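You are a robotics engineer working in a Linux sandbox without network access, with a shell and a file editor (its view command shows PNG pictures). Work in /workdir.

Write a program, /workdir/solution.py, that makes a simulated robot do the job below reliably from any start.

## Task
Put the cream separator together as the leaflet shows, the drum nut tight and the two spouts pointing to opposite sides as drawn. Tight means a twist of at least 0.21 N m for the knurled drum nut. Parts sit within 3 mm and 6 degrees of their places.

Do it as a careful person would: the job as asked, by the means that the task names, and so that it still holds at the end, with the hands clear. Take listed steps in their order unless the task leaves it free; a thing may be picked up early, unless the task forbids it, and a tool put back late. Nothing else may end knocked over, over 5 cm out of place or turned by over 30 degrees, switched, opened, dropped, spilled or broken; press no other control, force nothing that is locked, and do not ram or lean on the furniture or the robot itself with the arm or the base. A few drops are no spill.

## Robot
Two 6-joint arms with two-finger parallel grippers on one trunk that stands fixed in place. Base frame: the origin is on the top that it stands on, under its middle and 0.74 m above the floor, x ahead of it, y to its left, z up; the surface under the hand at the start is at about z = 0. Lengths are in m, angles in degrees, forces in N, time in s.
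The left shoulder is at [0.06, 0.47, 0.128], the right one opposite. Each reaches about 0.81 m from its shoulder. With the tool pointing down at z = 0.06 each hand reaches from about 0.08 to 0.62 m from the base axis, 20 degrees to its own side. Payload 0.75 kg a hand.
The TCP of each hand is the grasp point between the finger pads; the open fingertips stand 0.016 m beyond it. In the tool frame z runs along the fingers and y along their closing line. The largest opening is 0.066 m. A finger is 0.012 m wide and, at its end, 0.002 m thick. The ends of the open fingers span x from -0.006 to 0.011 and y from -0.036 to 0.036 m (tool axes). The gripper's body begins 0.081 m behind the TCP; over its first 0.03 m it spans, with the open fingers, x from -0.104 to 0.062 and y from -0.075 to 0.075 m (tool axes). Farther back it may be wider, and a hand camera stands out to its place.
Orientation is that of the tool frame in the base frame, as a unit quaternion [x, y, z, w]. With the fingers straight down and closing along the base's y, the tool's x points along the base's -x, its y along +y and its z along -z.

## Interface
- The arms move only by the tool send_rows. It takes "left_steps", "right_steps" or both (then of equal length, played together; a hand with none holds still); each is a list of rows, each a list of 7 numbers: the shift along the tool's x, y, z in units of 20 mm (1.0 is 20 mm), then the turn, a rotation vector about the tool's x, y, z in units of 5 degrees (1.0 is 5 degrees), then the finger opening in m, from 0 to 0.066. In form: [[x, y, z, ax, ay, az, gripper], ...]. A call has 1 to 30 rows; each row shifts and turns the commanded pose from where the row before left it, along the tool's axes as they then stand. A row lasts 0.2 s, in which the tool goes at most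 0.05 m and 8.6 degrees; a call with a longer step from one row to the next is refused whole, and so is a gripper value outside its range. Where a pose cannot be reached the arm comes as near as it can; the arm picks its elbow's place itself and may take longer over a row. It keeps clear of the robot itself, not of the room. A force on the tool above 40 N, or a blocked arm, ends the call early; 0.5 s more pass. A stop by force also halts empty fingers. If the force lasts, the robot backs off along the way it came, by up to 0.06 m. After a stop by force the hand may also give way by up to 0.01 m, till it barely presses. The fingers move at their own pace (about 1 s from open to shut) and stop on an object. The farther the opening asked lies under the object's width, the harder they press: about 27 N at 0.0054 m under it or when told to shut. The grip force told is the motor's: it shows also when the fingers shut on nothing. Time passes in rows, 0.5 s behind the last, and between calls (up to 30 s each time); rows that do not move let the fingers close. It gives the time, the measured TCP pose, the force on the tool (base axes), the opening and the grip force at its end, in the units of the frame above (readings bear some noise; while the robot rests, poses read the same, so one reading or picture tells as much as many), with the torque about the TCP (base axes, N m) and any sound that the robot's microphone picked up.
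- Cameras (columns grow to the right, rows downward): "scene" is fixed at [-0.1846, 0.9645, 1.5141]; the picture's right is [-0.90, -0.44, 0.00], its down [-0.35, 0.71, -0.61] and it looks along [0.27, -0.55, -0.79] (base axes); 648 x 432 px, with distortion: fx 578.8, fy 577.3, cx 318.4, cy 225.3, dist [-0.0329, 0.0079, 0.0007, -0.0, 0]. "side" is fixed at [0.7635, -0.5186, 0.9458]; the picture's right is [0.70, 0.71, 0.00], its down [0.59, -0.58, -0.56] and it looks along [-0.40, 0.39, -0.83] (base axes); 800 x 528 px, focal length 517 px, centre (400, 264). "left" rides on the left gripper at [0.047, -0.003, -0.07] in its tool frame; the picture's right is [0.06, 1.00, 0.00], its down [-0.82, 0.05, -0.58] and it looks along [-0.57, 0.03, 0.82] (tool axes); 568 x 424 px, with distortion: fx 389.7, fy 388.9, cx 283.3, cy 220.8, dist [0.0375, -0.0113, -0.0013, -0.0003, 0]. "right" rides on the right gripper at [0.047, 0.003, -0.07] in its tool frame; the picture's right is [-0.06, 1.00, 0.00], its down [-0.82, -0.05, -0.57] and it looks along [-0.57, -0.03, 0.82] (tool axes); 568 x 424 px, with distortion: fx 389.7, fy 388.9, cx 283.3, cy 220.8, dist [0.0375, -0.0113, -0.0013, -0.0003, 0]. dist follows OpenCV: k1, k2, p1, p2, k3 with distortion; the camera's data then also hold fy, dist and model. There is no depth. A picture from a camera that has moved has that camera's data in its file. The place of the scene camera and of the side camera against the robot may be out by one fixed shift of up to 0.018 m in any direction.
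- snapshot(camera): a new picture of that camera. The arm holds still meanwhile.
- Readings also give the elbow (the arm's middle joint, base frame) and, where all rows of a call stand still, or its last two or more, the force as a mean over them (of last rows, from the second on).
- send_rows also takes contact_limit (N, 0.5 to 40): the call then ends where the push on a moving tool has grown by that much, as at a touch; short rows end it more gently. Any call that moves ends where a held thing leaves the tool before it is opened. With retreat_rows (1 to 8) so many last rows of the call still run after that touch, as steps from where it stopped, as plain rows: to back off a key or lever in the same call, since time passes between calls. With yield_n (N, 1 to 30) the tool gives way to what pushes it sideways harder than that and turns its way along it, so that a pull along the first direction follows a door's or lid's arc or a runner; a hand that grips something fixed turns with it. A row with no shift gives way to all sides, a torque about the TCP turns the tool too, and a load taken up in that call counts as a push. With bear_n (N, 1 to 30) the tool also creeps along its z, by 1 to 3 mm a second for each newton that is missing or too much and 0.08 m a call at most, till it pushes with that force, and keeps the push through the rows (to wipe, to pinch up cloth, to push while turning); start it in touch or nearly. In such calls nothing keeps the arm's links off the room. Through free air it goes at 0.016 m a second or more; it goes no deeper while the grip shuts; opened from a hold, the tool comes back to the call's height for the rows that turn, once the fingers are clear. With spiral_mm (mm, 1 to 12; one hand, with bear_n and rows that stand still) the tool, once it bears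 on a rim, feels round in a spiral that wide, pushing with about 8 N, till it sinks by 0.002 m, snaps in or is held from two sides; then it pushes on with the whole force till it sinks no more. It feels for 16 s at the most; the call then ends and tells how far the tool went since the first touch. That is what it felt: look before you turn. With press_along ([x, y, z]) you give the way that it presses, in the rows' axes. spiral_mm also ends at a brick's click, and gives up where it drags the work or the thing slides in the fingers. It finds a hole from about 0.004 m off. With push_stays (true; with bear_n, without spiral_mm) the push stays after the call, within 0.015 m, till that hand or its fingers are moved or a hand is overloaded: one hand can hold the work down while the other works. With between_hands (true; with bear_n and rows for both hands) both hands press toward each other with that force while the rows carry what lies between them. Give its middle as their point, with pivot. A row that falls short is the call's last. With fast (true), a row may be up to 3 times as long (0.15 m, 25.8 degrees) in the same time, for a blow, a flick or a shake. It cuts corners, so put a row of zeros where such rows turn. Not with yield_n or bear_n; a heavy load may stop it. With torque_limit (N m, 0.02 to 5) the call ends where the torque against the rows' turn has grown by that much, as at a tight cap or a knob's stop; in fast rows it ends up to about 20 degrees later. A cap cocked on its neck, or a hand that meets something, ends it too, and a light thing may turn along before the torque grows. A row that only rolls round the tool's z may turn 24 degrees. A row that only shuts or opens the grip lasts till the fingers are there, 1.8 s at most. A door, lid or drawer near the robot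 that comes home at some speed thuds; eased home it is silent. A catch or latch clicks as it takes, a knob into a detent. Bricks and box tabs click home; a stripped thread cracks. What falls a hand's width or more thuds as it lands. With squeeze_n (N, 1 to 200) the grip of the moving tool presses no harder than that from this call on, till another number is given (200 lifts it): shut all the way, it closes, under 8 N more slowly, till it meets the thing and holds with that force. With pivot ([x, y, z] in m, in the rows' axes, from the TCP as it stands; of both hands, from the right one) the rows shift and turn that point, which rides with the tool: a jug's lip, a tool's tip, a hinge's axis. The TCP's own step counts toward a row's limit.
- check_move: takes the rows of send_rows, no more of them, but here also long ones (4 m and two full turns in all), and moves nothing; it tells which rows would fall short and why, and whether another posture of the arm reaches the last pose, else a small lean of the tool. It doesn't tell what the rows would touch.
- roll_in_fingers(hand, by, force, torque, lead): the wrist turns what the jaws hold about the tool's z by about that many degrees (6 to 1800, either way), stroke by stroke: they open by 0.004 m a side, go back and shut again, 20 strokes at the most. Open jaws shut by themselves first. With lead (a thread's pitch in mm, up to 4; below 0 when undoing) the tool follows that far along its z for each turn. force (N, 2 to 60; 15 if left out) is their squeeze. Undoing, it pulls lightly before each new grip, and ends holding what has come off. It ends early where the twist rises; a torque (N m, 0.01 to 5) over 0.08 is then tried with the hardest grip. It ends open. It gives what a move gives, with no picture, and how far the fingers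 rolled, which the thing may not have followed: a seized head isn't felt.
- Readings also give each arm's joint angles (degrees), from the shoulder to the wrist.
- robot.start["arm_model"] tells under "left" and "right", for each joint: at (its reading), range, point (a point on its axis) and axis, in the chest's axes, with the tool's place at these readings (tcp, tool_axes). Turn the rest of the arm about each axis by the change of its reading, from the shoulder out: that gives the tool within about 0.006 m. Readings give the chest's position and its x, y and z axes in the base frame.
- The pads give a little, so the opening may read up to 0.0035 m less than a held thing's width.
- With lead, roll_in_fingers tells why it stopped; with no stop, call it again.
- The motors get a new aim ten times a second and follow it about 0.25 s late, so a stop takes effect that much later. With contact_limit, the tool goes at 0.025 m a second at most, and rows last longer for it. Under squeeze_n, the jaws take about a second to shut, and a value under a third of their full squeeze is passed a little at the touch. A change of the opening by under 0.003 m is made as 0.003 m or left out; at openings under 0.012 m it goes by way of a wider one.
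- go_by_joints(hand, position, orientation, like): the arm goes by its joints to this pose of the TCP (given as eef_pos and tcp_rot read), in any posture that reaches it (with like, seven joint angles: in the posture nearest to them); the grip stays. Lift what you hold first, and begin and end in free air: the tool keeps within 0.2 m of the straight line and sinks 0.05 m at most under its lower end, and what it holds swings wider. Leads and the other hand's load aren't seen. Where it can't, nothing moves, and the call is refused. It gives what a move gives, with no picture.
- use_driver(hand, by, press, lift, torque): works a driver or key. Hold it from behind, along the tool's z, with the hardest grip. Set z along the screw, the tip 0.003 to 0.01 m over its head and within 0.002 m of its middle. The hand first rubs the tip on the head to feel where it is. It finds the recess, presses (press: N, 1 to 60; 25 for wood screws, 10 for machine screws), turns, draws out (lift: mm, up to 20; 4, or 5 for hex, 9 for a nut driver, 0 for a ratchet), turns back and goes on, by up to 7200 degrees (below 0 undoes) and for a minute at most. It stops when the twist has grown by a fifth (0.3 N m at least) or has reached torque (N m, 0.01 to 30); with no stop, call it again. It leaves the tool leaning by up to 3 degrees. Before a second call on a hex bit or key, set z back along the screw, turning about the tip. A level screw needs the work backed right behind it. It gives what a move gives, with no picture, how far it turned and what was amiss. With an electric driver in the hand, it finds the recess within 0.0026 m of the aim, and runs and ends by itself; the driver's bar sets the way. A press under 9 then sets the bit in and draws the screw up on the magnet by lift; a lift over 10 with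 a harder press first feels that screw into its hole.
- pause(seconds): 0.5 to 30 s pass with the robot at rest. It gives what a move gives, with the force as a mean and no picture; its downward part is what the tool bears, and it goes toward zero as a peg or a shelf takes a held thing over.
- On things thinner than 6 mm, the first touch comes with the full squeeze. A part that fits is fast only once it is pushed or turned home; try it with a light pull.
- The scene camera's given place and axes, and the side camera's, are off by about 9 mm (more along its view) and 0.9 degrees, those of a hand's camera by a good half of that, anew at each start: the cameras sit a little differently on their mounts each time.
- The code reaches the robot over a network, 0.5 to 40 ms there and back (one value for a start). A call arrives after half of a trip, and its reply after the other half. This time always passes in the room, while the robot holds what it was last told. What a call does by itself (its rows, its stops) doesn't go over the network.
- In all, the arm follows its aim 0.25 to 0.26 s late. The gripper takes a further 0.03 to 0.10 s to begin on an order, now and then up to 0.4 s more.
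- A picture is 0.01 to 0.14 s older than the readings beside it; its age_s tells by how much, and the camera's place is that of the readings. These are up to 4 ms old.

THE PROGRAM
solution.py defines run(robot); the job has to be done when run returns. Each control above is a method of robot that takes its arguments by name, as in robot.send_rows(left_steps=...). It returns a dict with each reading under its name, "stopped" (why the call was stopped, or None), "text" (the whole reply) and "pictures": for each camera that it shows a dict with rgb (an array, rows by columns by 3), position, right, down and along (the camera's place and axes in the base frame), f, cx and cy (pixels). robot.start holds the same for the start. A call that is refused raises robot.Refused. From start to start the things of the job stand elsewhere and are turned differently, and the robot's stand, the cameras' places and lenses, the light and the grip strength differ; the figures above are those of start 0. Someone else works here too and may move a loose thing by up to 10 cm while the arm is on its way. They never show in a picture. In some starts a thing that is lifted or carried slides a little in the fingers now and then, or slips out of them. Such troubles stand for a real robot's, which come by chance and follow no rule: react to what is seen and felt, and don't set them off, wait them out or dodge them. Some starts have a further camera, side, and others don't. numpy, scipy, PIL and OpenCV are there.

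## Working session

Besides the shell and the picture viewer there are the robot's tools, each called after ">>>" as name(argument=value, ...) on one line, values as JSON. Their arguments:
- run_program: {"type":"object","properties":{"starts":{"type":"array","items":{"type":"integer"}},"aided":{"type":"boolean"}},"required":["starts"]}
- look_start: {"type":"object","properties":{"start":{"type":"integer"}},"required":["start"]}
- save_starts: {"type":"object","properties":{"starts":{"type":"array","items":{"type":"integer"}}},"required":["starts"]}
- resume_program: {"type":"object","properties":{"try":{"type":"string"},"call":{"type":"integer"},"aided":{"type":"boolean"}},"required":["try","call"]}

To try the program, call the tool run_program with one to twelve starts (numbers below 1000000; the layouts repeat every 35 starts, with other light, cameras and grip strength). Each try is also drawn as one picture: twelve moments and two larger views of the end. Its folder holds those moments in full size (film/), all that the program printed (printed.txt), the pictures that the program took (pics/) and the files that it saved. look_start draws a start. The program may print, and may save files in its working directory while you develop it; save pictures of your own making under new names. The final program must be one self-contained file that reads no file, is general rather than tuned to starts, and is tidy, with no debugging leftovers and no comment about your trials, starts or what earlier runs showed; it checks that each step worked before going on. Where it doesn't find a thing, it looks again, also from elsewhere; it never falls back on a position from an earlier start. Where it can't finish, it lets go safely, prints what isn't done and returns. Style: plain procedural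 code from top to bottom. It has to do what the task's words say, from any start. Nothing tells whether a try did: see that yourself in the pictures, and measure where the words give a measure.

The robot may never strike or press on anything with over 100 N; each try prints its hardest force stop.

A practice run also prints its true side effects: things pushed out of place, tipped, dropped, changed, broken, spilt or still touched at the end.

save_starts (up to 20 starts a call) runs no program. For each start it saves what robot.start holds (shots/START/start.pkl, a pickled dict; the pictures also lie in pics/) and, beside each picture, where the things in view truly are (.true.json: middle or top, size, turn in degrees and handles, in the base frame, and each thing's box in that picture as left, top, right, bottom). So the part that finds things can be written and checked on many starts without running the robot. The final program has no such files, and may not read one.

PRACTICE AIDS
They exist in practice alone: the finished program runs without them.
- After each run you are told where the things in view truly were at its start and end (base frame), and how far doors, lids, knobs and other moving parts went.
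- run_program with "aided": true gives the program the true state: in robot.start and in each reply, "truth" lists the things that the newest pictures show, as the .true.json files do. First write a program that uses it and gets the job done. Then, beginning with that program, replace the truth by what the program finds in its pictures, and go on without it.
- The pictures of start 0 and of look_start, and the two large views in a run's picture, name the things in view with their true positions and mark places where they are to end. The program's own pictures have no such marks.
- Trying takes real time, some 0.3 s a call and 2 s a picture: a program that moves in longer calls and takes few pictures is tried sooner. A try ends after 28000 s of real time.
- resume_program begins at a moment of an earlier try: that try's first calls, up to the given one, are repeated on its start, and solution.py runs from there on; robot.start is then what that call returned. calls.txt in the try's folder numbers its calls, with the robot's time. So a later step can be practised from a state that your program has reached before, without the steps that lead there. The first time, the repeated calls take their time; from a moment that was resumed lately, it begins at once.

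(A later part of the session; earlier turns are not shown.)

```bash
cd /workdir; cat src/40_motion.py src/50_model.py
```

```text
# ---------------------------------------------------------------------------------------------
# Moving the soft arms

WIDE = 66.0
SAG = np.array([0, -0.22, -0.11, -1.0, -0.7, 0]) * DEG        # per N m of weight on the joint
FRICTION = np.array([0.17, 0.49, 0.82, 0.16, 0.33, 0.23]) * DEG
FRICTION_PER_LOAD = np.array([0, 0.1, -0.09, 0, 0, 0]) * DEG
LEAST_MOVE = np.array([0.05, 0.06, 0.06, 0.1, 0.08, 0.1]) * DEG   # a joint sticks on anything less
ROW_SHIFT, ROW_TURN = 48.0, 8.3 * DEG
MARGIN = 20.0                                                 # the gap that is kept on the way


def make_arm(hand):
    return Record(hand=hand, read=None, width=WIDE, opening=WIDE, command=None, lost=True,
                  goal=None, side=np.zeros(6), trail=np.zeros((2, 6)), twist=0.0,
                  errors=np.zeros(17), offsets=np.zeros(6), stand=np.eye(4),
                  told_mount=None, seen_mount=None, mount=None, mount_quality=-1.0, blank=None,
                  held=None, hold=None, unsure=None)


def take_reading(w, reading):
    for hand, arm in w.arms.items():
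        arm.read = read_joints(reading, hand)
        arm.width = 1000 * reading[hand + "_gripper_width"]
        arm.twist = read_pose(reading, hand)[:3, 2] @ reading[hand + "_moment"]
    return reading


def trailing(arm, q):
    """How far each joint's aim has to be ahead of the joint to move it backward and forward."""
    pose, axes, points = chain(arm.hand, q)
    shoulder, elbow, wrist = points[1:4]
    centres = np.array([(shoulder + elbow) / 2, (elbow + wrist) / 2, wrist + 80 * pose[:3, 2]])
    masses = np.array([0.8, 0.7, 0.8]) * (np.arange(3) >= np.array([[3], [0], [1], [2], [2], [3]]))
    levers = np.einsum("jm,jmk->jk", masses, centres - points[:, None]) / 1000
    load = (np.cross(levers, -9.81 * Z) * axes).sum(1)
    friction = FRICTION + FRICTION_PER_LOAD * np.abs(load)
    return SAG * load + np.array([-friction, friction]) + arm.trail


def renew_aim(w, arm):
    """In free air, sets the arm's aim outright, since rows drift and after a stop it is known only roughly."""
    try:
        take_reading(w, w.robot.go_by_joints(
            hand=arm.hand, position=(arm.command[:3, 3] / 1000).tolist(),
            orientation=Rotation.from_matrix(arm.command[:3, :3]).as_quat().tolist(),
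            like=np.insert(arm.read * JOINT_SIGNS[arm.hand] / DEG, 2, 0).tolist()))
        arm.lost, arm.goal = False, None
    except w.robot.Refused:
        pass


def send_poses(w, arm, poses, **options):
    """Sends the arm's aim through these poses."""
    rows, aims = [], [arm.command]
    for pose in poses:
        shift, spin = pose[:3, 3] - aims[-1][:3, 3], turn_between(aims[-1], pose)
        count = int(max(length(shift) / ROW_SHIFT, length(spin) / ROW_TURN)) + 1
        for _ in range(count):
            axes = aims[-1][:3, :3]
            rows.append(np.r_[shift @ axes / 20 / count, spin @ axes / (5 * DEG) / count,
                              arm.opening / 1000].round(9).tolist())
            aims.append(moved(aims[-1], shift / count, spin / count))
    for first in range(0, len(rows), 30):
        before = chain(arm.hand, arm.read)[0]
        reading = take_reading(w, w.robot.send_rows(**{arm.hand + "_steps": rows[first:first + 30]}, **options))
        now = chain(arm.hand, arm.read)[0]
        if "bear_n" in options:
            aims[-1] = moved(aims[first], now[:3, 3] - before[:3, 3], turn_between(before, now))
            arm.lost, arm.goal = True, None
        elif reading["stopped"]:
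            arm.command, arm.lost, arm.goal = now, True, None
            raise Mishap(reading["stopped"].split(";")[0])
    arm.command = aims[-1]


def drive(w, arm, path, free=True):
    """Takes the arm through these true joint angles, aiming ahead by what each joint trails.
    In free air it learns from where the arm ends."""
    if arm.goal is None:
        arm.goal, arm.side = arm.read, np.zeros(6)
    goals, aims = [arm.goal], []
    for q in path:
        goal = q - arm.offsets
        going = np.abs(goal - arm.goal) > LEAST_MOVE
        arm.goal, arm.side = np.where(going, goal, arm.goal), np.where(going, np.sign(goal - arm.goal), arm.side)
        back, forth = trailing(arm, goal)
        aims.append(goal + (forth + back) / 2 + arm.side * (forth - back) / 2)
        goals.append(arm.goal)
    send_poses(w, arm, [chain(arm.hand, aim)[0] for aim in aims + aims[-1:]])
    if free and not arm.lost:
        ways = np.ptp(goals, axis=0)
        miss = np.clip(goal - arm.read, -DEG, DEG) * (ways > 0)
        arm.trail += np.where([arm.side < 0, arm.side > 0], 0.5, 0.25 if ways.max() > 10 * DEG else 0.0) * miss


def set_fingers(w, arm, opening, squeeze=200):
    arm.opening = opening
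    send_poses(w, arm, [arm.command], squeeze_n=squeeze)


def eased(count):
    """Shares of a way for so many rows, with a soft start and end."""
    speeds = np.minimum(np.minimum(np.arange(count) + 0.7, np.arange(count)[::-1] + 0.35), 2)
    return np.cumsum(speeds) / speeds.sum()


def joint_path(arm, start, end):
    """Joint angles from start to end, moving all joints evenly."""
    poses = [tool_pose(arm, q) for q in np.linspace(start, end, 4)]
    far = sum(max(length(b[:3, 3] - a[:3, 3]) / 36, length(turn_between(a, b)) / (7.4 * DEG))
              for a, b in zip(poses, poses[1:]))
    return [start + (end - start) * share for share in eased(int(far + 2.5))]


def straight_path(arm, start, end, pace):
    """Joint angles along the straight line between two tool poses, at so many mm a row."""
    shift, spin = end[:3, 3] - start[:3, 3], turn_between(start, end)
    far = max(length(shift) / pace, length(spin) / (5 * DEG))
    path = [joints_for(arm, moved(start, shift * share, spin * share)) for share in eased(int(far + 2.2))]
    if any(q is None for q in path):
        raise Mishap("a place is out of reach")
    return path


def glide(w, arm, pose, pace=12.0, free=True):
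    """Moves the tool straight to a pose."""
    drive(w, arm, straight_path(arm, tool_pose(arm), pose, pace), free)


def run_up(arm, pose, point, height):
    """A pose above this one from which all joints come to it in motion, so that none sticks.
    The given point of the tool comes straight down."""
    centre = carry(pose, point)
    outward = unit((centre - SHOULDER[arm.hand]) * [1, 1, 0])
    return raised(turned_about(pose, centre, 1.2 * DEG * outward), height)


def settle(w, arm, pose, point, across, up, tries=5):
    """Comes down to a pose again and again, until a point of the tool is near enough to its place."""
    for attempt in range(tries):
        miss = carry(pose, point) - carry(tool_pose(arm), point)
        if length(miss[:2]) < across * (1 + 0.12 * attempt) and abs(miss[2]) < up:
            return
        start = run_up(arm, pose, point, 9)
        drive(w, arm, straight_path(arm, tool_pose(arm), start, 12) + straight_path(arm, start, pose, 3.5))


def lifted(arm, q, height, reach):
    """Joint angles with the tool at least this high and the wrist at most this far out."""
    pose = chain(arm.hand, q)[0]
    pose[2, 3] = max(pose[2, 3], height)
    wrist = pose[:3, 3] - WRIST_TO_TOOL * pose[:3, 2] - SHOULDER[arm.hand]
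    reach = min(reach, np.sqrt(max(588 ** 2 - wrist[2] ** 2, 100)))
    pose[:2, 3] -= unit(wrist[:2]) * max(length(wrist[:2]) - reach, 0)
    q = unchain(arm.hand, pose)
    return np.clip(q, *(JOINT_RANGE + arm.offsets + np.array([[3], [-3]]) * DEG))


def waypoints(arm, q):
    """Joint angles to pass on a way from or to these: higher, nearer to the shoulder, or aside."""
    pose = tool_pose(arm, q)
    shifts = np.vstack([grid((-80, 0, 80), (-80, 0, 80), (5, 50)), np.outer((-50, -110, -170), pose[:3, 2])])
    aside = [joints_for(arm, moved(pose, shift)) for shift in shifts]
    return ([lifted(arm, q, *limits) for limits in grid((110, 160, 210, 260, 320, 380), (600, 400, 280))]
            + [q for q in aside if q is not None and joint_room(arm, q) > 3 * DEG])


def clear_way(w, arm, start, goal):
    """The shortest path that keeps the margin to everything, or most of it. Near its ends the
    gap may be as narrow as it is there."""
    cloud = load_points(arm)
    stops = np.array([start, goal, *np.unique(np.round(waypoints(arm, start) + waypoints(arm, goal), 3), axis=0)])
    places, ends = np.array([tool_pose(arm, q)[:3, 3] for q in stops]), room(w, arm, stops[:2], cloud)

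    def margins(path):
        ways = length(np.array([tool_pose(arm, q)[:3, 3] for q in path])[:, None] - places[:2])
        return room(w, arm, path, cloud) / np.clip((0.7 * ends + 0.2 * ways).min(1), 1, MARGIN)

    rows = 2.5 + np.maximum(length(places[:, None] - places) / 36, np.abs(stops[:, None] - stops).max(2) / (7 * DEG))
    kept, checked = np.minimum.outer(*[np.r_[1, margins(stops[1:])]] * 2), set()
    for least in (1, 0.7, 0.4):
        while (onward := dijkstra(rows * (kept >= least), indices=1, return_predecessors=True)[1])[0] >= 0:
            legs = [(0, onward[0])]
            while legs[-1][1] != 1:
                legs.append((legs[-1][1], onward[legs[-1][1]]))
            for a, b in set(legs) - checked:
                kept[a, b] = kept[b, a] = margins(np.linspace(stops[a], stops[b], int(2 * rows[a, b]))[1:]).min()
                checked.add((a, b))
            if all(kept[leg] >= least for leg in legs):
                return [q for a, b in legs for q in joint_path(arm, stops[a], stops[b])]
    raise Mishap("there is no clear way")


def travel(w, arm, pose):
    """Takes the tool to a pose, clear of everything."""
    if arm.lost:
        renew_aim(w, arm)
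    goal = joints_for(arm, pose)
    if goal is None:
        raise Mishap("a place is out of reach")
    drive(w, arm, clear_way(w, arm, true_joints(arm), goal))


def around_shoulder(arm, bearing, reach, height, yaw=0.0, tilt=0.0):
    return frame(SHOULDER[arm.hand] * [1, 1, 0] + turn(bearing * Z) @ [reach, 0, height],
                 pointing(bearing + yaw, tilt))


def park(w, arm):
    travel(w, arm, around_shoulder(arm, 0, 260, 260))


def take_turn(w, arm):
    """Makes this the arm that works; the other one waits at its own side."""
    if w.working is not None and w.working is not arm:
        park(w, w.working)
    w.working = arm
    return arm


# ---------------------------------------------------------------------------------------------
# Calibrating the arms on what their cameras see

ERROR_SIZES = np.r_[[3 * DEG] * 6, [4.0] * 3, [0.4 * DEG] * 2, [0.3] * 3, [0.2 * DEG] * 3]
PLAY = np.array([0.06, 0.06, 0.08, 0.1, 0.1, 0.1]) * DEG      # what a joint differs from view to view


def find_mount(arm, picture):
    """Measures where the hand's camera sits, from the open fingers in its picture."""
    view = make_view(picture)
    if arm.told_mount is None:
        arm.told_mount = invert(chain(arm.hand, arm.read)[0]) @ view.told
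    view.pose = arm.told_mount
    fingers = shape("black", edges=mirrored(polyline(*finger_corners(arm.width))))
    pose = ranked_poses(view, fingers, [frame(shift) for shift in grid(*[span(16, 8)] * 3)],
                        grid(*[span(4.2, 0.6)] * 3))[0]
    fit = fit_pose(view, fingers, pose, slack=spread(5.0, 0.4 * DEG), widths=(2, 2, 1.5, 1, 1, 1))
    if fit.quality > arm.mount_quality:
        arm.seen_mount = arm.mount = invert(fit.pose) @ arm.told_mount
        arm.mount_quality = fit.quality
        arm.blank = Record(focal=view.focal, centre=view.centre, lens=view.lens, size=view.size,
                           covered=finger_cover(view, arm))


def finger_cover(view, arm):
    """The pixels that the hand's own fingers cover."""
    bare = Record(**{**vars(view), "pose": arm.mount})
    corners = finger_corners(arm.width)
    flare = corners[0] + [[0, 60, -40], [3, 60, -14], [3, 6.3, -14]]
    root = corners[-1] + np.array([[-9, 2.5, -24], [0, 60, -24]])
    cover = np.zeros(view.rgb.shape[:2], np.uint8)
    for side in (1, -1):
        pixels = project(bare, np.vstack([flare, corners, root]) * [1, side, 1])
        cv2.fillPoly(cover, [pixels.round().astype(np.int32)], 1)
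    return cv2.dilate(cover, cv2.getStructuringElement(cv2.MORPH_ELLIPSE, (9, 9)))


def hand_view(arm, picture):
    view = make_view(picture)
    view.arm, view.q = arm, unchain(arm.hand, view.told @ invert(arm.told_mount))
    view.play, view.sightings = np.zeros(6), []
    view.pose, view.covered = camera_pose(view)[0], finger_cover(view, arm)
    return view


def camera_pose(view):
    """Where the camera was by the calibration, and its twist for each of the arm's errors."""
    arm = view.arm
    tool, axes, points = chain(arm.hand, view.q + arm.errors[:6] + view.play)
    tool = arm.stand @ tool
    camera = tool @ arm.mount
    turns = np.vstack([axes @ arm.stand[:3, :3].T, X, Y, tool[:3, :3].T])
    pivots = np.vstack([carry(arm.stand, points), [SHOULDER[arm.hand]] * 2, [camera[:3, 3]] * 3])
    twists = np.zeros((17, 6))
    twists[np.r_[:6, 9:11, 14:17]] = np.c_[np.cross(pivots, turns), turns]
    twists[6:9, :3], twists[11:14, :3] = np.eye(3), tool[:3, :3].T
    return camera, twists


def loosened(weight, ray, across, along):
    """The weight of a measured pose with some more doubt across its ray and, as a share, along it."""
    doubts = spread(across, 0.25 * DEG)
    doubts[:3, :3] += np.outer(ray, ray) * along ** 2
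    return np.linalg.solve(np.eye(6) + weight @ doubts, weight)


def make_sighting(view, thing, fit):
    """A fit as a measurement in the camera's axes, no surer than shapes are known."""
    ray = fit.pose[:3, 3] - view.pose[:3, 3]
    weight = loosened(fit.information, ray, 0.1 + 0.0004 * length(ray), 0.004)
    axes = np.kron(np.eye(2), view.pose[:3, :3])
    return Record(thing=thing, pose=invert(view.pose) @ fit.unbiased, weight=axes.T @ weight @ axes, trust=1.0)


def add_sighting(view, thing, fit):
    view.sightings.append(make_sighting(view, thing, fit))


def calibrate(w, rounds=2):
    """Adjusts the arms' errors and the places of the things that were seen standing."""
    views = [view for view in w.views if view.sightings]
    things = list({id(s.thing): s.thing for view in views for s in view.sightings}.values())
    column = {id(thing): 34 + 2 * index for index, thing in enumerate(things)}
    size = 34 + 2 * len(things)
    prior = np.r_[ERROR_SIZES, ERROR_SIZES, [300.0] * (size - 34)] ** -2
    for _ in range(rounds):
        matrix, pull, plays = np.diag(prior), np.zeros(size), []
        pull[:34] = -prior[:34] * np.r_[w.arms["left"].errors, w.arms["right"].errors]
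        for view in views:
            view.pose, twists = camera_pose(view)
            axes = np.kron(np.eye(2), view.pose[:3, :3])
            used = np.r_[17 * HANDS.index(view.arm.hand) + np.arange(17),
                         [column[id(s.thing)] + k for s in view.sightings for k in (0, 1)]]
            block, force = np.zeros((len(used),) * 2), np.zeros(len(used))
            for index, sighting in enumerate(view.sightings):
                pose = view.pose @ sighting.pose
                gap = np.r_[sighting.thing.pose[:3, 3] - pose[:3, 3], pose[1, 2], -pose[0, 2], 0]
                rows = np.zeros((len(used), 6))
                rows[:17] = twists
                rows[:17, :3] += np.cross(twists[:, 3:], pose[:3, 3])
                rows[17 + 2 * index:19 + 2 * index, :2] = -np.eye(2)
                weight = axes @ sighting.weight @ axes.T
                if view.adjusted:
                    sighting.trust = 1 / (1 + gap @ weight @ gap / 16)
                weighted = rows @ weight * sighting.trust
                block, force = block + weighted @ rows.T, force + weighted @ gap
            play = np.linalg.solve(block[:6, :6] + np.diag(PLAY ** -2),
                                   np.c_[force[:6] - view.play / PLAY ** 2, block[:6]])
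            matrix[np.ix_(used, used)] += block - block[:, :6] @ play[:, 1:]
            pull[used] += force - block[:, :6] @ play[:, 0]
            plays.append((used, play))
        spreads = np.linalg.inv(matrix)
        step = spreads @ pull
        for view, (used, play) in zip(views, plays):
            view.play, view.adjusted = view.play + play[:, 0] - play[:, 1:] @ step[used], True
        for thing in things:
            thing.pose[:2, 3] += step[column[id(thing)]:][:2]
        for index, arm in enumerate(w.arms.values()):
            own = slice(17 * index, 17 * index + 17)
            errors = arm.errors = arm.errors + step[own]
            shoulder = frame(SHOULDER[arm.hand])
            arm.stand = moved(shoulder, errors[6:9], np.r_[errors[9:11], 0]) @ invert(shoulder)
            arm.mount = moved(arm.seen_mount, errors[11:14], errors[14:17])
    w.spreads, w.columns = spreads, column
    for view in w.views:
        view.pose = camera_pose(view)[0]
        view.arm.offsets = view.arm.errors[:6] + view.play


def doubt(w, view, thing):
    """How far a thing may be from where a view should show it, by what the calibration knows."""
    twists = camera_pose(view)[1]
    rows = np.zeros((len(w.spreads), 3))
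    rows[17 * HANDS.index(view.arm.hand):][:17] = twists[:, :3] + np.cross(twists[:, 3:], thing.pose[:3, 3])
    if id(thing) in w.columns:
        rows[w.columns[id(thing)]:][:2, :2] = -np.eye(2)
    return 2 + 2.5 * np.sqrt(np.linalg.eigvalsh(rows.T @ w.spreads @ rows).max())
```

```bash
cd /workdir; cat src/60_finding.py src/65_looking.py
```

```text
# ---------------------------------------------------------------------------------------------
# Finding things

TABLE = np.array([[-40.0, -680.0], [760.0, 600.0]])           # where a thing can be reached at all
MIDDLE = np.array([370.0, -30.0, 0.0])                        # where both hands reach well
LOOSE_FIT = spread(8.0, 4 * DEG)


def make_thing(name, pose, state="standing"):
    return Record(name=name, shape=SHAPES[name], pose=pose, state=state, hits=0.0, misses=0, turned=False)


def convincing(view, form, fit, quality=0.55):
    return fit is not None and fit.quality > quality and colour_share(view, form, fit) > 0.55


def upright(pose, form):
    return frame([pose[0, 3], pose[1, 3], form.rest])


def locate(view, form, pose, reach, others=()):
    """Fits a shape that is within reach of this pose. A fit from the pose itself is preferred."""
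    widths = (2.5, 2, 1.5, 1.5, 1, 1)
    direct = fit_pose(view, form, pose, others, LOOSE_FIT, widths)
    if direct and direct.quality > 0.85:
        return direct
    tilts = grid(*[span(min(reach / 6, 6), 3) * DEG] * 2, [0])
    while True:
        shifts = sight_shifts(view, pose, reach, reach)
        pose = ranked_poses(view, form, [moved(pose, spin=tilt) for tilt in tilts], shifts, others)[0]
        if reach < 12:
            break
        reach /= 3
    found = fit_pose(view, form, pose, others, LOOSE_FIT, widths)
    return found if not direct or (found and found.quality > direct.quality + 0.03) else direct


def best_fit(view, form, fit, poses, shifts, others=()):
    """The best of a given fit and of those that begin at these poses and shifts."""
    rivals = [fit_pose(view, form, pose, others, LOOSE_FIT, (4, 4, 3, 2, 1.5, 1.5, 1, 1))
              for pose in ranked_poses(view, form, poses, shifts, others)[:8]]
    return max(filter(None, [fit, *rivals]), key=lambda rival: rival.quality + 0.04 * (rival is fit), default=None)


def red_place(view):
    """Where a view shows a large red patch in the middle of the table, if it does."""
    red = cv2.morphologyEx((colour_maps(view)["red"] & (view.covered == 0)).astype(np.uint8),
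                           cv2.MORPH_CLOSE, np.ones((15, 15)))
    _, _, stats, centres = cv2.connectedComponentsWithStats(red)
    places = pixels_on_level(view, centres[1:], SHAPES["base"].height / 2)
    areas = stats[1:, 4] * (length(places - view.pose[:3, 3]) / view.focal[0]) ** 2
    areas[length(places - MIDDLE) > 230] = 0
    return places[areas.argmax()] * [1, 1, 0] if areas.max(initial=0) > 2500 else None


def sight_base(view, place):
    """Fits the base near this place in a view, which need not be calibrated yet."""
    fit = locate(view, SHAPES["base"], frame(place), 40)
    return fit if convincing(view, SHAPES["base"], fit) and fit.share > 0.7 else None


def sight_known(w, view, target=None):
    """Measures the things that the view should show, and counts for each whether it does."""
    for thing in present(w):
        if (thing.state in ("held", "loose") or length(thing.pose[:3, 3] - view.pose[:3, 3]) > 560
                or sighting_of(view, thing)):
            continue
        others = present(w, thing)
        share = visible_edges(view, thing.shape, thing.pose, others)[2]
        if share < (0.1 if thing is target else 0.25 if thing.state == "seated" else 0.45):
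            continue
        reach = doubt(w, view, thing)
        fit = locate(view, thing.shape, thing.pose, reach, others)
        if (convincing(view, thing.shape, fit, 0.45 if thing is target else 0.55)
                and length((fit.pose - thing.pose)[:2, 3]) < 4 + 2 * reach):
            add_sighting(view, thing, fit)
            thing.hits, thing.misses = thing.hits + fit.quality * fit.share, 0
        elif share > 0.8:
            thing.misses += 1


def sighting_of(view, thing):
    return next((sighting for sighting in view.sightings if sighting.thing is thing), None)


def candidates(view, form, free, count):
    """The places where a standing shape lies best on the view's edges."""
    middle, eye, found = form.rest + form.height / 2, view.pose[:3, 3], []
    wanted = colour_maps(view)[form.colour] & (direction_maps(view).max(0) > 70) & free
    for pixel in grid(np.arange(36, view.size[0], 71), np.arange(36, view.size[1], 71)):
        centre = pixels_on_level(view, pixel[None], middle)[0]
        far = length(centre - eye)
        margin = 36 + form.radius * view.focal[0] / far * 0.7
        (left, top), (right, bottom) = np.maximum(pixel - margin, 0).astype(int), (pixel + margin).astype(int)
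        if far > 600 or wanted[top:bottom, left:right].sum() < 25:
            continue
        origin = centre - Z * form.height / 2
        points, tangents = outline(form, eye - origin, 5 * far / view.focal[0])
        pick = np.linspace(0, len(points) - 1, 70).astype(int)
        points = points[pick] + origin
        normals = unit(project(view, points + 0.1 * tangents[pick]) - project(view, points))[:, ::-1] * [1, -1]
        shifts = pixels_on_level(view, pixel + grid(span(36, 2), span(36, 2)), middle) - centre
        scores = edge_scores(view, points, normals, shifts)
        for _ in range(2):
            best = scores.argmax()
            found.append((scores[best], origin + shifts[best]))
            scores[length(shifts - shifts[best]) < form.radius] = 0
    places = []
    for score, place in sorted(found, key=lambda entry: -entry[0]):
        if (score > 0.2 and (place[:2] > TABLE[0]).all() and (place[:2] < TABLE[1]).all()
                and all(length(place - other) > form.radius for other in places)):
            places.append(place)
    return places[:count]


def overlap(first, second):
    apart = length(first.pose[:2, 3] - second.pose[:2, 3])
    return apart < 0.8 * (first.shape.radius + second.shape.radius)


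def sight_new(w, view, names):
    """Looks for things of these kinds in a calibrated view and adds them to the known ones."""
    free = (view.covered == 0).astype(np.uint8)
    for sighting in view.sightings:
        points = visible_edges(view, sighting.thing.shape, sighting.thing.pose)[0]
        if len(points):
            hull = cv2.convexHull(project(view, points).astype(np.int32))
            cv2.polylines(cv2.fillConvexPoly(free, hull, 0), [hull], True, 0, 9)
    known, found = present(w), []
    for name in names:
        form = SHAPES[name]
        for place in candidates(view, form, free > 0, 12 if name == "disc" else 3):
            thing = make_thing(name, frame(place))
            if any(overlap(thing, s.thing) and s.thing.hits > 1.5 for s in view.sightings):
                continue
            others = [other for other in known if not overlap(thing, other)]
            fit = locate(view, form, thing.pose, 5, others)
            if (convincing(view, form, fit, 0.6) and fit.share > 0.55 and lean_of(fit.pose) < 7 * DEG
                    and abs(fit.pose[2, 3] - form.rest) < 12):
                thing.pose, thing.hits = upright(fit.pose, form), fit.quality * fit.share
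                found.append((fit.quality * np.sqrt(fit.share) * len(fit.pixels) ** 0.15, thing, fit))
    for _, thing, fit in sorted(found, key=lambda entry: -entry[0]):
        rivals = [other for other in present(w) if other.state != "held" and overlap(thing, other)]
        if all(other.misses and (other.hits < 1.5 or other.name == thing.name) for other in rivals):
            for other in rivals:
                other.state = "gone"
            w.things.append(thing)
            add_sighting(view, thing, fit)


def mark_scores(w, views, name, poses):
    """How well a thing's marks lie on edges of these views at each of these poses."""
    edges = np.array(MARKS[name], float)
    counts = np.clip(length(edges[:, 1] - edges[:, 0]) / 6, 1, 14).astype(int)
    points = np.vstack([start + (end - start) * ((np.arange(count) + 0.5) / count)[:, None]
                        for (start, end), count in zip(edges, counts)])
    tangents = np.repeat(unit(edges[:, 1] - edges[:, 0]), counts, axis=0)
    poses = np.array(poses)
    points = np.einsum("pij,nj->pni", poses[:, :3, :3], points) + poses[:, None, :3, 3]
    tangents = np.einsum("pij,nj->pni", poses[:, :3, :3], tangents)
    total, count = np.zeros(len(poses)), np.zeros(len(poses))
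    for view in views:
        pixels = project(view, points)
        shown = in_sight(view, pixels) & (local(view.pose, points)[..., 2] > 10)
        if len(poses) < 1000:
            shown[shown] = unhidden(points[shown], view.pose[:3, 3], present(w))
        along = project(view, points[shown] + 0.1 * tangents[shown]) - pixels[shown]
        layers = np.round(np.arctan2(-along[:, 0], along[:, 1]) * 12 / np.pi).astype(int) % 12
        column, row = (pixels[shown] + 0.5).astype(int).T
        scores = np.zeros(shown.shape)
        scores[shown] = direction_maps(view)[layers, row, column] / 255
        if SHAPES[name].colour in ("blue", "yellow"):
            tinted = cv2.dilate(colour_maps(view)[SHAPES[name].colour].astype(np.uint8), np.ones((5, 5)))
            scores[shown] *= tinted[row, column]
        total, count = total + scores.sum(1), count + shown.sum(1)
    return total / (count + 0.7 * points.shape[1])


def find_yaw(w, thing, views):
    """Turns a thing about its axis to where its marks are seen. Tells whether they are, clearly."""
    yaws = span(45 if thing.name in ("base", "bottom") else 180, 1) * DEG
    scores = mark_scores(w, views, thing.name, [thing.pose @ frame(rotation=turn(yaw * Z)) for yaw in yaws])
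    best = yaws[scores.argmax()]
    near = np.abs(wrap(yaws - best)) < 3.5 * DEG
    if scores.max() < max(0.1, 2 * np.median(scores)):
        return False
    yaw = best + np.average(wrap(yaws - best)[near], weights=scores[near] ** 3)
    thing.pose[:3, :3], thing.turned = thing.pose[:3, :3] @ turn(yaw * Z), True
    return True


def find_leaflet(w, views):
    """Finds the leaflet's stand from its foot and side edges."""
    def best(places, count):
        poses = [frame([x, y, 0], turn(yaw * DEG * Z)) for x, y, yaw in places]
        return places[np.argsort(-mark_scores(w, views, "leaflet", poses))[:count]]

    views = [view for view in views if view.pose[0, 2] > 0]
    lines = best(grid(np.arange(480, 760, 2), [0], span(24, 1)), 12)
    places = np.vstack([line + grid([0], span(200, 2), [0]) @ turn(line[2] * DEG * Z).T for line in lines])
    x, y, yaw = best(places, 1)[0]
    return make_thing("leaflet", frame([x, y, 0], turn(yaw * DEG * Z) @ LEAFLET_LEAN))


# ---------------------------------------------------------------------------------------------
# Looking around

CAMERA = np.array([47.0, 0.0, -70.0])                         # in the tool's frame
SIGHT = unit(np.array([-0.42, 0.0, 0.9]))                     # from the camera past the fingertips
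CELLS = np.array([cell for cell in grid(np.arange(0, 750, 30), np.arange(-660, 601, 30), [25])
                  if 130 < min(length((cell - shoulder)[:2]) for shoulder in SHOULDER.values()) < 700])


def snapshot(w, arm):
    picture = w.robot.snapshot(camera=arm.hand)["pictures"][arm.hand]
    if arm.mount_quality < 0.9 and arm.width > WIDE - 1:
        find_mount(arm, picture)
    for view in w.views:
        view.light = view.directions = view.colours = None
    w.views.append(hand_view(arm, picture))
    return w.views[-1]


def forget_pictures(w):
    for view in w.views:
        view.rgb = view.light = view.directions = view.colours = view.covered = None


def missing(w):
    """The kinds of things of which not all are known for sure."""
    names = [step.name for step in STEPS] + ["holder"]
    sure = [thing.name for thing in present(w)
            if thing.state != "standing" or (thing.hits > 1.2 and thing.misses < 2)]
    return [name for name in dict.fromkeys(names) if sure.count(name) < names.count(name)]


def weed(w):
    """Drops the things that were seen by mistake, or twice, or have turned up elsewhere."""
    standing = [thing for thing in present(w, w.base) if thing.state == "standing"]
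    for thing in sorted(standing, key=lambda thing: thing.hits):
        kin = [other for other in present(w, thing) if other.name == thing.name]
        surplus = sum(other.hits > 1.2 and not other.misses for other in kin) >= max(
            sum(step.name == thing.name for step in STEPS), 1)
        if (thing.misses > 1.1 * thing.hits or (surplus and (thing.misses or thing.hits < 1.2))
                or any(other.state == "standing" and overlap(thing, other) for other in kin)):
            thing.state = "gone"


def study(w, view, target=None):
    """Measures all that a view shows, looks in it for what is missing, and calibrates the arm."""
    sight_known(w, view, target)
    calibrate(w)
    weed(w)
    if missing(w):
        sight_new(w, view, missing(w))
        calibrate(w)
    return view


def looking_at(target, axes, distance):
    return frame(target - axes @ (CAMERA + distance * SIGHT), axes)


def bearing_of(arm, place):
    offset = place - SHOULDER[arm.hand]
    return np.arctan2(offset[1], offset[0])


def view_from(w, arm, pose):
    """The view that the open hand would have at this pose; None if it cannot get there."""
    q = joints_for(arm, pose)
    if q is None or joint_room(arm, q) < 3 * DEG or room(w, arm, [q], hand_points(WIDE))[0] < 18:
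        return None
    return Record(**vars(arm.blank), pose=pose @ arm.mount, q=q, arm=arm, tool=pose)


def look_from(w, place):
    """Takes a picture from a place that view_from gave; None if the hand does not get there."""
    try:
        take_turn(w, place.arm).opening = WIDE
        travel(w, place.arm, place.tool)
    except Mishap:
        return None
    return snapshot(w, place.arm)


def look_closely(w, arm, thing, yaw, tilt, level=0.5, back=0.0):
    """Takes a picture of a thing from close by, with the hand turned about like this if it can be.
    The camera aims at this share of the thing's height and stands so much farther back."""
    form, best = thing.shape, (np.inf, None)
    target = carry(thing.pose, Z * form.height * level)
    near = 125 + 1.2 * form.radius + 0.45 * form.height + back
    options = grid(span(180, 30) * DEG, np.arange(-12, 61, 12) * DEG, (0, 40, 100))
    costs = np.abs(options - [0, tilt, 0]) @ [1 / (30 * DEG), 1 / (16 * DEG), 1 / 40]
    for cost, (swing, lean, farther) in sorted(zip(costs, options), key=lambda entry: entry[0]):
        if cost >= best[0]:
            break
        view = view_from(w, arm, looking_at(target, pointing(yaw + swing, lean), near + farther))
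        if view:
            share = visible_edges(view, form, thing.pose, present(w, thing))[2]
            best = min(best, (cost + 12 * max(0.8 - share, 0), view.tool), key=lambda entry: entry[0])
    if best[1] is None:
        raise Mishap(f"the {thing.name} cannot be looked at")
    arm.opening = WIDE
    travel(w, arm, best[1])
    return snapshot(w, arm)


def coverage(w, view):
    """How well a view shows each cell of the table, from 0 to 0.9."""
    eye, shown = view.pose[:3, 3], local(view.pose, CELLS)[:, 2] > 0
    for offset in (22 * X, -22 * X, 22 * Y, -22 * Y):
        shown &= in_sight(view, project(view, CELLS + offset))
    shown[shown] = unhidden(CELLS[shown], eye, [thing for thing in present(w) if thing.shape.height > 50])
    return shown * np.clip((600 - length(CELLS - eye)) / 200, 0, 0.9)


def lookouts(w, arm):
    """Views of the table from all over an arm's reach."""
    inward, views = -np.sign(SHOULDER[arm.hand][1]), []
    for bearing, yaw in grid(np.arange(-45, 91, 15) * inward, (-45, 0, 45)) * DEG:
        for reach, height, tilt in ((190, 220, -22), (260, 250, -12), (350, 260, -8), (440, 240, -6),
                                    (480, 230, 2), (360, 340, 0)):
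            view = view_from(w, arm, around_shoulder(arm, bearing, reach, height, yaw, tilt * DEG))
            if view:
                view.shown = coverage(w, view)
                views.append(view)
    return views


def search(w, found, unseen, limit):
    """Looks over the table, first where most is unseen, until found() is true."""
    places = [view for arm in w.arms.values() for view in lookouts(w, arm)]

    def worth(place):
        way = np.abs(place.q - true_joints(place.arm)).max() / (40 * DEG)
        return place.shown @ unseen / (3 + way + 4 * (place.arm is not w.working))

    for _ in range(limit):
        if found() or not places:
            break
        view = look_from(w, places.pop(int(np.argmax([worth(place) for place in places]))))
        if view:
            unseen = unseen * (1 - coverage(w, study(w, view)))
        for thing in present(w):
            if thing.state == "standing" and thing.hits <= 1.2 and not thing.misses:
                unseen[length((CELLS - thing.pose[:3, 3])[:, :2]).argmin()] += 4


def find_base(w, arm, guess):
    """Looks at the base from three sides, which gives the arm its first calibration."""
    seen = []
    for attempt, (swing, tilt) in enumerate(np.array([(0, 22), (48, 6), (-48, 6)] * 6) * DEG):
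        if w.base:
            guess = w.base.pose[:3, 3]
        elif guess is None:
            guess = MIDDLE + [-40 * (attempt // 6), 120 * np.sin(2 * attempt), 0]
        place = view_from(w, arm, looking_at(guess + 40 * Z, pointing(bearing_of(arm, guess) + swing, tilt), 255))
        view = place and len(seen) < 3 and look_from(w, place)
        guess = red_place(view) if view else guess
        fit = view and guess is not None and sight_base(view, guess)
        if fit:
            if w.base is None:
                w.base = make_thing("base", upright(fit.pose, SHAPES["base"]), "seated")
                w.things.append(w.base)
            add_sighting(view, w.base, fit)
            calibrate(w, 3)
            seen.append(view)
    if len(seen) < 2:
        raise Mishap(f"the {arm.hand} hand does not find the base")
    for view in seen:
        study(w, view)


def survey(w):
    """Calibrates both arms and finds the base, the leaflet and the parts."""
    for arm in w.arms.values():
        travel(w, arm, around_shoulder(arm, arm.read[0], 260, 260))
        park(w, arm)
    guess = red_place(make_view(w.robot.snapshot(camera="scene")["pictures"]["scene"]))
    for arm in w.arms.values():
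        find_base(w, arm, guess)
    unseen = np.prod([1 - coverage(w, view) for view in w.views], axis=0)
    search(w, lambda: not set(missing(w)) - {"holder"}, unseen, 24)
    for thing in present(w):
        if thing.name in MARKS and thing.name != "bottom":
            find_yaw(w, thing, [view for view in w.views if sighting_of(view, thing)])
    w.fixtures.append(find_leaflet(w, w.views))
    w.floor = 0.0
    forget_pictures(w)
```

```bash
cd /workdir; sed -n 1,330p src/70_handling.py
```

```text
# ---------------------------------------------------------------------------------------------
# Handling the parts

def part(name, mate, seat, entry, tips, width, opening, squeeze, wall=0.0, drop=0.0, yaw=None, stroke=0.0,
         feel=False):
    """A step of the leaflet. The part is centred on its mate and ends at the height seat; entry
    above that it begins to be guided, and drop above that it is let go. The fingertips take it
    at the height tips of the part: across its middle, or by its wall at this radius. It ends
    turned by yaw against the base, and the hand has to be able to turn it by stroke there.
    With feel, its mate stands firmly enough to feel on it for the way in."""
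    return Record(**locals())


STEPS = [
    part("bottom", "base", 67, 13, tips=50, width=14, opening=40, squeeze=200, stroke=90 * DEG, feel=True),
    part("seal", "bottom", 88, 3.5, tips=2.5, width=3.7, opening=16, squeeze=8, wall=28.1, drop=4.8),
    part("distributor", "bottom", 91, 76, tips=44, width=20.2, opening=44, squeeze=20, feel=True),
    *[part("disc", "distributor", 95 + 3.5 * k, 37.5 - 3.5 * k, tips=-5.5, width=51, opening=64, squeeze=14,
           drop=8.5 - 0.2 * k, feel=True) for k in range(8)],
    part("top disc", "distributor", 123, 9, tips=17, width=27.6, opening=46, squeeze=20, feel=True),
    part("hood", "bottom", 92, 18, tips=56, width=36.2, opening=54, squeeze=25, feel=True),
    part("nut", "hood", 154.4, 12.6, tips=6, width=32, opening=48, squeeze=200, drop=8.6, stroke=100 * DEG),
    part("skim spout", "base", 65, 7, tips=57.5, width=7.6, opening=24, squeeze=200, wall=47.3, yaw=90 * DEG),
    part("cream spout", "skim spout", 125, 7, tips=43.5, width=7.6, opening=24, squeeze=200, wall=47.3,
         yaw=-90 * DEG),
    part("chamber", "cream spout", 171, 7, tips=22, width=4.2, opening=22, squeeze=200, wall=49),
    part("float", "chamber", 183, 8, tips=15, width=16, opening=34, squeeze=15),
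    part("bowl", "chamber", 203, 7, tips=48, width=3.7, opening=24, squeeze=200, wall=84.1),
    part("tap", "bowl", 213, 18.5, tips=70, width=22, opening=44, squeeze=200),
]
TIGHT = 0.21                           # N m
WRIST_FRICTION = 0.05                  # N m, which the twist's reading has on top
PITCH = 1.5
CLEAR = 14.0                           # how much higher the fingers leave a part than they come to it


def mate_of(w, step):
    return next(thing for thing in [w.base] + w.stack if thing.name == step.mate)


def seat_of(w, step, yaw, height=0.0):
    """The pose of a part at this height above its place."""
    return frame([*mate_of(w, step).pose[:2, 3], step.seat + height], turn(yaw * Z))


def hover_height(w, step):
    """How far above its place a part is clear of the machine."""
    reach = SHAPES[step.name].radius + 10
    top = max(thing.pose[2, 3] + z for thing in [w.base] + w.stack for r, z in thing.shape.profile if r < reach)
    return max(top - step.seat, step.entry) + 22


def grip_on(step, yaw, tilt, side):
    """The tool's pose in the frame of the part. Tilted fingers meet a wall a little behind their
    tips. On the seal the hand leans outward, to clear the drum's stem."""
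    axes = turn(-5 * DEG * side * (step.name == "seal") * X) @ pointing(0, tilt)
    tips = np.array([6 * np.sin(tilt) if step.wall else 0, side * step.wall, step.tips])
    return frame(rotation=turn(yaw * Z)) @ frame(tips - axes @ TIPS, axes)


def rise_of(step):
    """From how far above the fingers come down on a part."""
    return SHAPES[step.name].height - step.tips + 10


def strain(arm, poses):
    """A cost for how near these poses are to the arm's limits."""
    path = [joints_for(arm, pose) for pose in poses]
    if any(q is None or joint_room(arm, q) < 4 * DEG for q in path):
        return np.inf
    _, _, elbow, roll, bend, spin = np.array(path).T / DEG
    return np.max(np.maximum(52 - elbow, 0) ** 2 / 100 + np.maximum(28 - bend, 0) ** 2 / 100
                  + (roll / 70) ** 2 + (spin / 120) ** 2)


def crowding(w, arm, poses, openings, *but):
    """A cost for how near the hand comes to things at these poses and openings."""
    cloud = np.vstack([hand_points(opening, False) for opening in openings])
    gap = room(w, arm, [joints_for(arm, pose) for pose in poses], cloud, *but).min()
    return (16 / gap) ** 2 if gap > 3 else np.inf


def choose_grip(w, step, thing):
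    """The hand and the grip that suit both taking a part and putting it in its place."""
    options, hover = [], max(hover_height(w, step), step.drop + rise_of(step) + CLEAR)
    fixed = None if step.yaw is None else step.yaw + yaw_of(w.base.pose)
    sides = (-1, 1) if step.wall else (0,)
    for arm in w.arms.values():
        bearing = bearing_of(arm, w.base.pose[:3, 3])
        for tilt, side in grid(np.arange(0, 50, 7) * DEG, sides):
            yaws = bearing + span(70, 10) * DEG
            places = [Record(yaw=yaw, poses=[seat_of(w, step, swing, height) @ grip_on(step, yaw, tilt, side)
                                             for swing in {-step.stroke / 2, 0, step.stroke / 2}
                                             for height in (step.drop, hover)]) for yaw in yaws]
            picks = []
            for yaw in (yaws - fixed if fixed is not None else span(180, 90 if thing.turned else 15) * DEG):
                grip = grip_on(step, yaw, tilt, side)
                picks.append(Record(yaw=yaw, grip=grip, poses=[raised(thing.pose @ grip, height)
                                                               for height in (0, rise_of(step))]))
            for end in picks + places:
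                end.strain, end.crowding = strain(arm, end.poses), None
            for pick, place in (zip(picks, places) if fixed is not None
                                else [(pick, place) for pick in picks for place in places]):
                cost = pick.strain + place.strain + (tilt / (24 * DEG)) ** 2 + 0.5 * (arm is not w.working)
                options.append(Record(cost=cost, arm=arm, tilt=tilt, pick=pick, place=place))
    best = Record(cost=np.inf)
    for option in sorted(options, key=lambda option: option.cost):
        if option.cost >= best.cost:
            break
        pick, place = option.pick, option.place
        if pick.crowding is None:
            own = gaps_to(thing, carry(pick.poses[0], hand_points(step.opening, False))).min()
            pick.crowding = np.inf if own < 1 else crowding(w, option.arm, pick.poses, (step.opening, step.width), thing)
        if place.crowding is None:
            place.crowding = crowding(w, option.arm, place.poses, [step.width + 9], thing)
        option.cost += pick.crowding + place.crowding
        best = min(best, option, key=lambda option: option.cost)
    if best.cost == np.inf:
        return None
    return Record(arm=best.arm, tilt=best.tilt, grip=best.pick.grip, pick_yaw=best.pick.yaw + yaw_of(thing.pose),
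                  place_yaw=best.place.yaw, seat_yaw=best.place.yaw - best.pick.yaw, cost=best.cost, tries=0)


def read_yaw(w, thing, view=None):
    """Finds which way a spout points, with further pictures if this one does not show it."""
    if view and find_yaw(w, thing, [view]):
        return
    arm = take_turn(w, min(w.arms.values(), key=lambda arm: length(thing.pose[:3, 3] - SHOULDER[arm.hand])))
    for swing in np.array([0, 60, -60]) * DEG:
        view = study(w, look_closely(w, arm, thing, bearing_of(arm, thing.pose[:3, 3]) + swing, 0, back=90), thing)
        if find_yaw(w, thing, [view]):
            return
    raise Mishap(f"the channel of the {thing.name} is not seen")


def next_thing(w, step):
    """A part for this step and how to handle it. Searches for one if none is known."""
    def known():
        return [thing for thing in present(w) if thing.name == step.name and thing.state in ("standing", "loose")]

    if not known():
        lost = [thing.pose[:3, 3] for thing in w.things if thing.name == step.name and thing.state == "gone"]
        unseen = 0.02 + sum(np.exp(-(length((CELLS - place)[:, :2]) / 130) ** 2) for place in lost[-1:])
        search(w, known, unseen * np.ones(len(CELLS)), 30)
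    for thing in sorted(known(), key=lambda thing: (thing.state != "loose", thing.misses, -min(thing.hits, 1.5),
                                                    thing.pose[0, 3])):
        if step.yaw is not None and not thing.turned:
            read_yaw(w, thing)
        plan = choose_grip(w, step, thing)
        if plan:
            return thing, plan
    raise Mishap(f"the {step.name} is out of reach" if known() else f"the {step.name} is not found")


def measure_anew(w, view, thing):
    """Studies a close view of a thing. Tells whether the thing is there."""
    sighting = sighting_of(study(w, view, thing), thing)
    if thing.state == "loose":
        fit = locate(view, thing.shape, thing.pose, 5, present(w, thing))
        if convincing(view, thing.shape, fit, 0.45):
            thing.pose = aligned(thing.pose, fit.pose)
        return convincing(view, thing.shape, fit, 0.45)
    if sighting and sighting.trust < 0.3:
        former = make_thing(thing.name, thing.pose.copy(), "gone")
        for other in w.views[:-1]:
            if sighting_of(other, thing):
                sighting_of(other, thing).thing = former
        calibrate(w, 3)
    return sighting is not None


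def grip_spread(arm, shift, spin):
    """The covariance of a hold that is unsure by a shift at the fingertips and a turn about them."""
    lever = np.eye(6)
    lever[:3, 3:] = np.cross(np.eye(3), arm.hold[:3, 3] - TIPS).T
    return lever @ spread(shift, spin) @ lever.T


def gripping(arm, step):
    """Whether the fingers have closed on something as wide as the part."""
    return max(step.width - 4.5, 0.45) < arm.width < step.width + 5


def pick_up(w, step):
    """Fetches a part for this step."""
    thing, plan = next_thing(w, step)
    arm, mate = take_turn(w, plan.arm), mate_of(w, step)
    if w.measured is not arm:
        measure_anew(w, look_closely(w, arm, mate, plan.place_yaw, plan.tilt), mate)
        w.measured = arm
    view, yaw = look_closely(w, arm, thing, plan.pick_yaw, plan.tilt), yaw_of(thing.pose)
    if not measure_anew(w, view, thing):
        thing.state = "gone"
        study(w, view)
        raise Mishap(f"the {step.name} is not where it was")
    if step.yaw is not None and find_yaw(w, thing, [view]) and abs(wrap(yaw_of(thing.pose) - yaw)) > 8 * DEG:
        raise Mishap(f"the {step.name} has been turned")
    arm.opening = step.opening
    travel(w, arm, run_up(arm, thing.pose @ plan.grip, TIPS, rise_of(step)))
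    if not measure_anew(w, snapshot(w, arm), thing):
        thing.misses += 1
        raise Mishap(f"the {step.name} is not where it was")
    pose = thing.pose @ plan.grip
    glide(w, arm, pose, 5)
    if tool_pose(arm)[2, 3] > pose[2, 3] + 7:
        raise Mishap(f"the fingers came down on the {step.name}")
    settle(w, arm, pose, TIPS, 1.0, 1.0, 3)
    hold = invert(tool_pose(arm)) @ thing.pose
    set_fingers(w, arm, 0, step.squeeze)
    if not gripping(arm, step):
        raise Mishap(f"the fingers did not get the {step.name}")
    if thing.state == "standing":
        w.home = thing.pose.copy()
        if thing.shape.rest:
            w.fixtures.append(make_thing("seal stand" if step.name == "seal" else "peg", frame([*w.home[:2, 3], 0])))
    thing.state = "gone"
    arm.held, w.plan = make_thing(step.name, thing.pose.copy(), "held"), plan
    arm.hold = moved(hold, Y * (invert(plan.grip) - hold)[1, 3])
    arm.unsure = grip_spread(arm, 0.6, np.array([3 if step.wall else 1, 1.5, 1]) * DEG)
    w.things.append(arm.held)
    lift(w, arm, step, 28)


def lift(w, arm, step, height):
    """Lifts the held part straight up; over the machine, until it is clear of it."""
    if length((tool_pose(arm) @ arm.hold - w.base.pose)[:2, 3]) < 30:
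        height = hover_height(w, step) - height_above(arm, step)
    if height > 3:
        glide(w, arm, raised(tool_pose(arm), height), 7, False)


def measure_hold(w, arm, step, view):
    """Refines how the part sits in the hand, from a view of either hand. Tells whether it shows."""
    thing, tool = arm.held, tool_pose(arm)
    form, expected, others = thing.shape, tool @ arm.hold, present(w, arm.held)
    fit = locate(view, form, expected, 3, others)
    if not convincing(view, form, fit, 0.85):
        sideways = span(8 if step.wall else 0, 4)
        swung = [tool @ turned_about(arm.hold, TIPS, swing) for swing in grid(sideways, span(28, 4), sideways) * DEG]
        fit = best_fit(view, form, fit, swung, sight_shifts(view, expected, 7, 7), others)
    if not convincing(view, form, fit, 0.45):
        return False
    thing.pose, sighting = fit.pose, make_sighting(view, thing, fit)
    study(w, view, mate_of(w, step))
    camera, weight = invert(tool_pose(arm)) @ view.pose, sighting.weight
    if view.arm is not arm:
        weight = loosened(weight, sighting.pose[:3, 3], 0.5, 0.025)
    seen, axes = camera @ sighting.pose, np.kron(np.eye(2), camera[:3, :3])
    weight = axes @ weight @ axes.T
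    gap = np.r_[(seen - arm.hold)[:3, 3], np.cross(arm.hold[:3, 2], seen[:3, 2])]
    slid = grip_spread(arm, np.array([4, 0.4, 4]), np.array([10, 10, 10] if step.wall else [3, 10, 3]) * DEG)
    for unsure in (arm.unsure + grip_spread(arm, 0.2, 0.3 * DEG), arm.unsure + slid):
        gain = np.linalg.solve(np.eye(6) + weight @ unsure, weight)
        if gap @ gain @ gap < 20:
            break
    change = unsure @ gain @ gap
    arm.hold, arm.unsure = moved(arm.hold, change[:3], change[3:]), unsure - unsure @ gain @ unsure
    thing.pose = tool_pose(arm) @ arm.hold
    return True


def look_from_aside(w, arm, step):
    """Has the other hand look at the held part over its mate. That also shows how the drum
    bottom's square hub is turned."""
    other, thing, hub = other_arm(w, arm), arm.held, step.name == "bottom"
    try:
        for swing in np.array([0, 30, -30] if hub else [0]) * DEG:
            view = look_closely(w, other, thing, bearing_of(other, thing.pose[:3, 3]) + swing, 56 * DEG, 0.1,
                                0 if hub else 70)
            seen, before = measure_hold(w, arm, step, view), yaw_of(thing.pose)
            if seen and hub and find_yaw(w, thing, [view]):
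                arm.hold = invert(tool_pose(arm)) @ thing.pose
                square = yaw_of(w.base.pose)
                turned = w.plan.seat_yaw + yaw_of(thing.pose) - before
                w.plan.seat_yaw = square + np.round((turned - square) / (90 * DEG)) * 90 * DEG
                break
    except Mishap:
        pass
    park(w, other)


def holding_at(w, arm, step, height):
    """The tool's pose that has the held part upright at this height above its place."""
    return seat_of(w, step, w.plan.seat_yaw, height) @ invert(arm.hold)


def height_above(arm, step):
    """How far the held part is above its place."""
    return carry(tool_pose(arm), arm.hold[:3, 3])[2] - step.seat


def count_as_fallen(w, arm, step):
    """The seal hangs aslant in the fingers and is carried so. Takes for its hold the level pose
    that it will fall into about its lowest point."""
    lowest = carry(arm.hold, step.wall * unit(local(arm.hold, TIPS) * [1, 1, 0]))
    arm.hold = turned_about(arm.hold, lowest, np.cross(arm.hold[:3, 2], w.plan.grip[2, :3]))


def bring(w, arm, step):
    """Brings the held part to just above where it begins to be guided."""
    hover = hover_height(w, step)
    for _ in range(3):
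        travel(w, arm, holding_at(w, arm, step, hover))
        if not measure_hold(w, arm, step, snapshot(w, arm)):
            raise Mishap(f"the {step.name} is not seen in the hand")
        if step.name == "seal" or lean_of(arm.held.pose) < 2 * DEG:
            break
    if step.name == "seal":
        count_as_fallen(w, arm, step)
    elif step.name == "bottom" or w.plan.tries > 1:
        look_from_aside(w, arm, step)
    over, entry = holding_at(w, arm, step, hover - 3), holding_at(w, arm, step, step.entry + 3)
    start = run_up(arm, entry, arm.hold[:3, 3], 9)
    drive(w, arm, straight_path(arm, tool_pose(arm), over, 5) + straight_path(arm, over, start, 10)
          + straight_path(arm, start, entry, 3.5))
    settle(w, arm, entry, arm.hold[:3, 3], 0.5, 2.0)


def lower(w, arm, start, way):
    """Lowers the arm's aim by so much from this pose."""
    drive(w, arm, straight_path(arm, start, raised(start, -way), 3.5 + way / 12), False)


def press_down(w, arm, rows, **options):
    """Lets the hand sink until it bears lightly on what is under it."""
    send_poses(w, arm, [arm.command] * rows, press_along=(-tool_pose(arm)[2, :3]).tolist(), **options)
```

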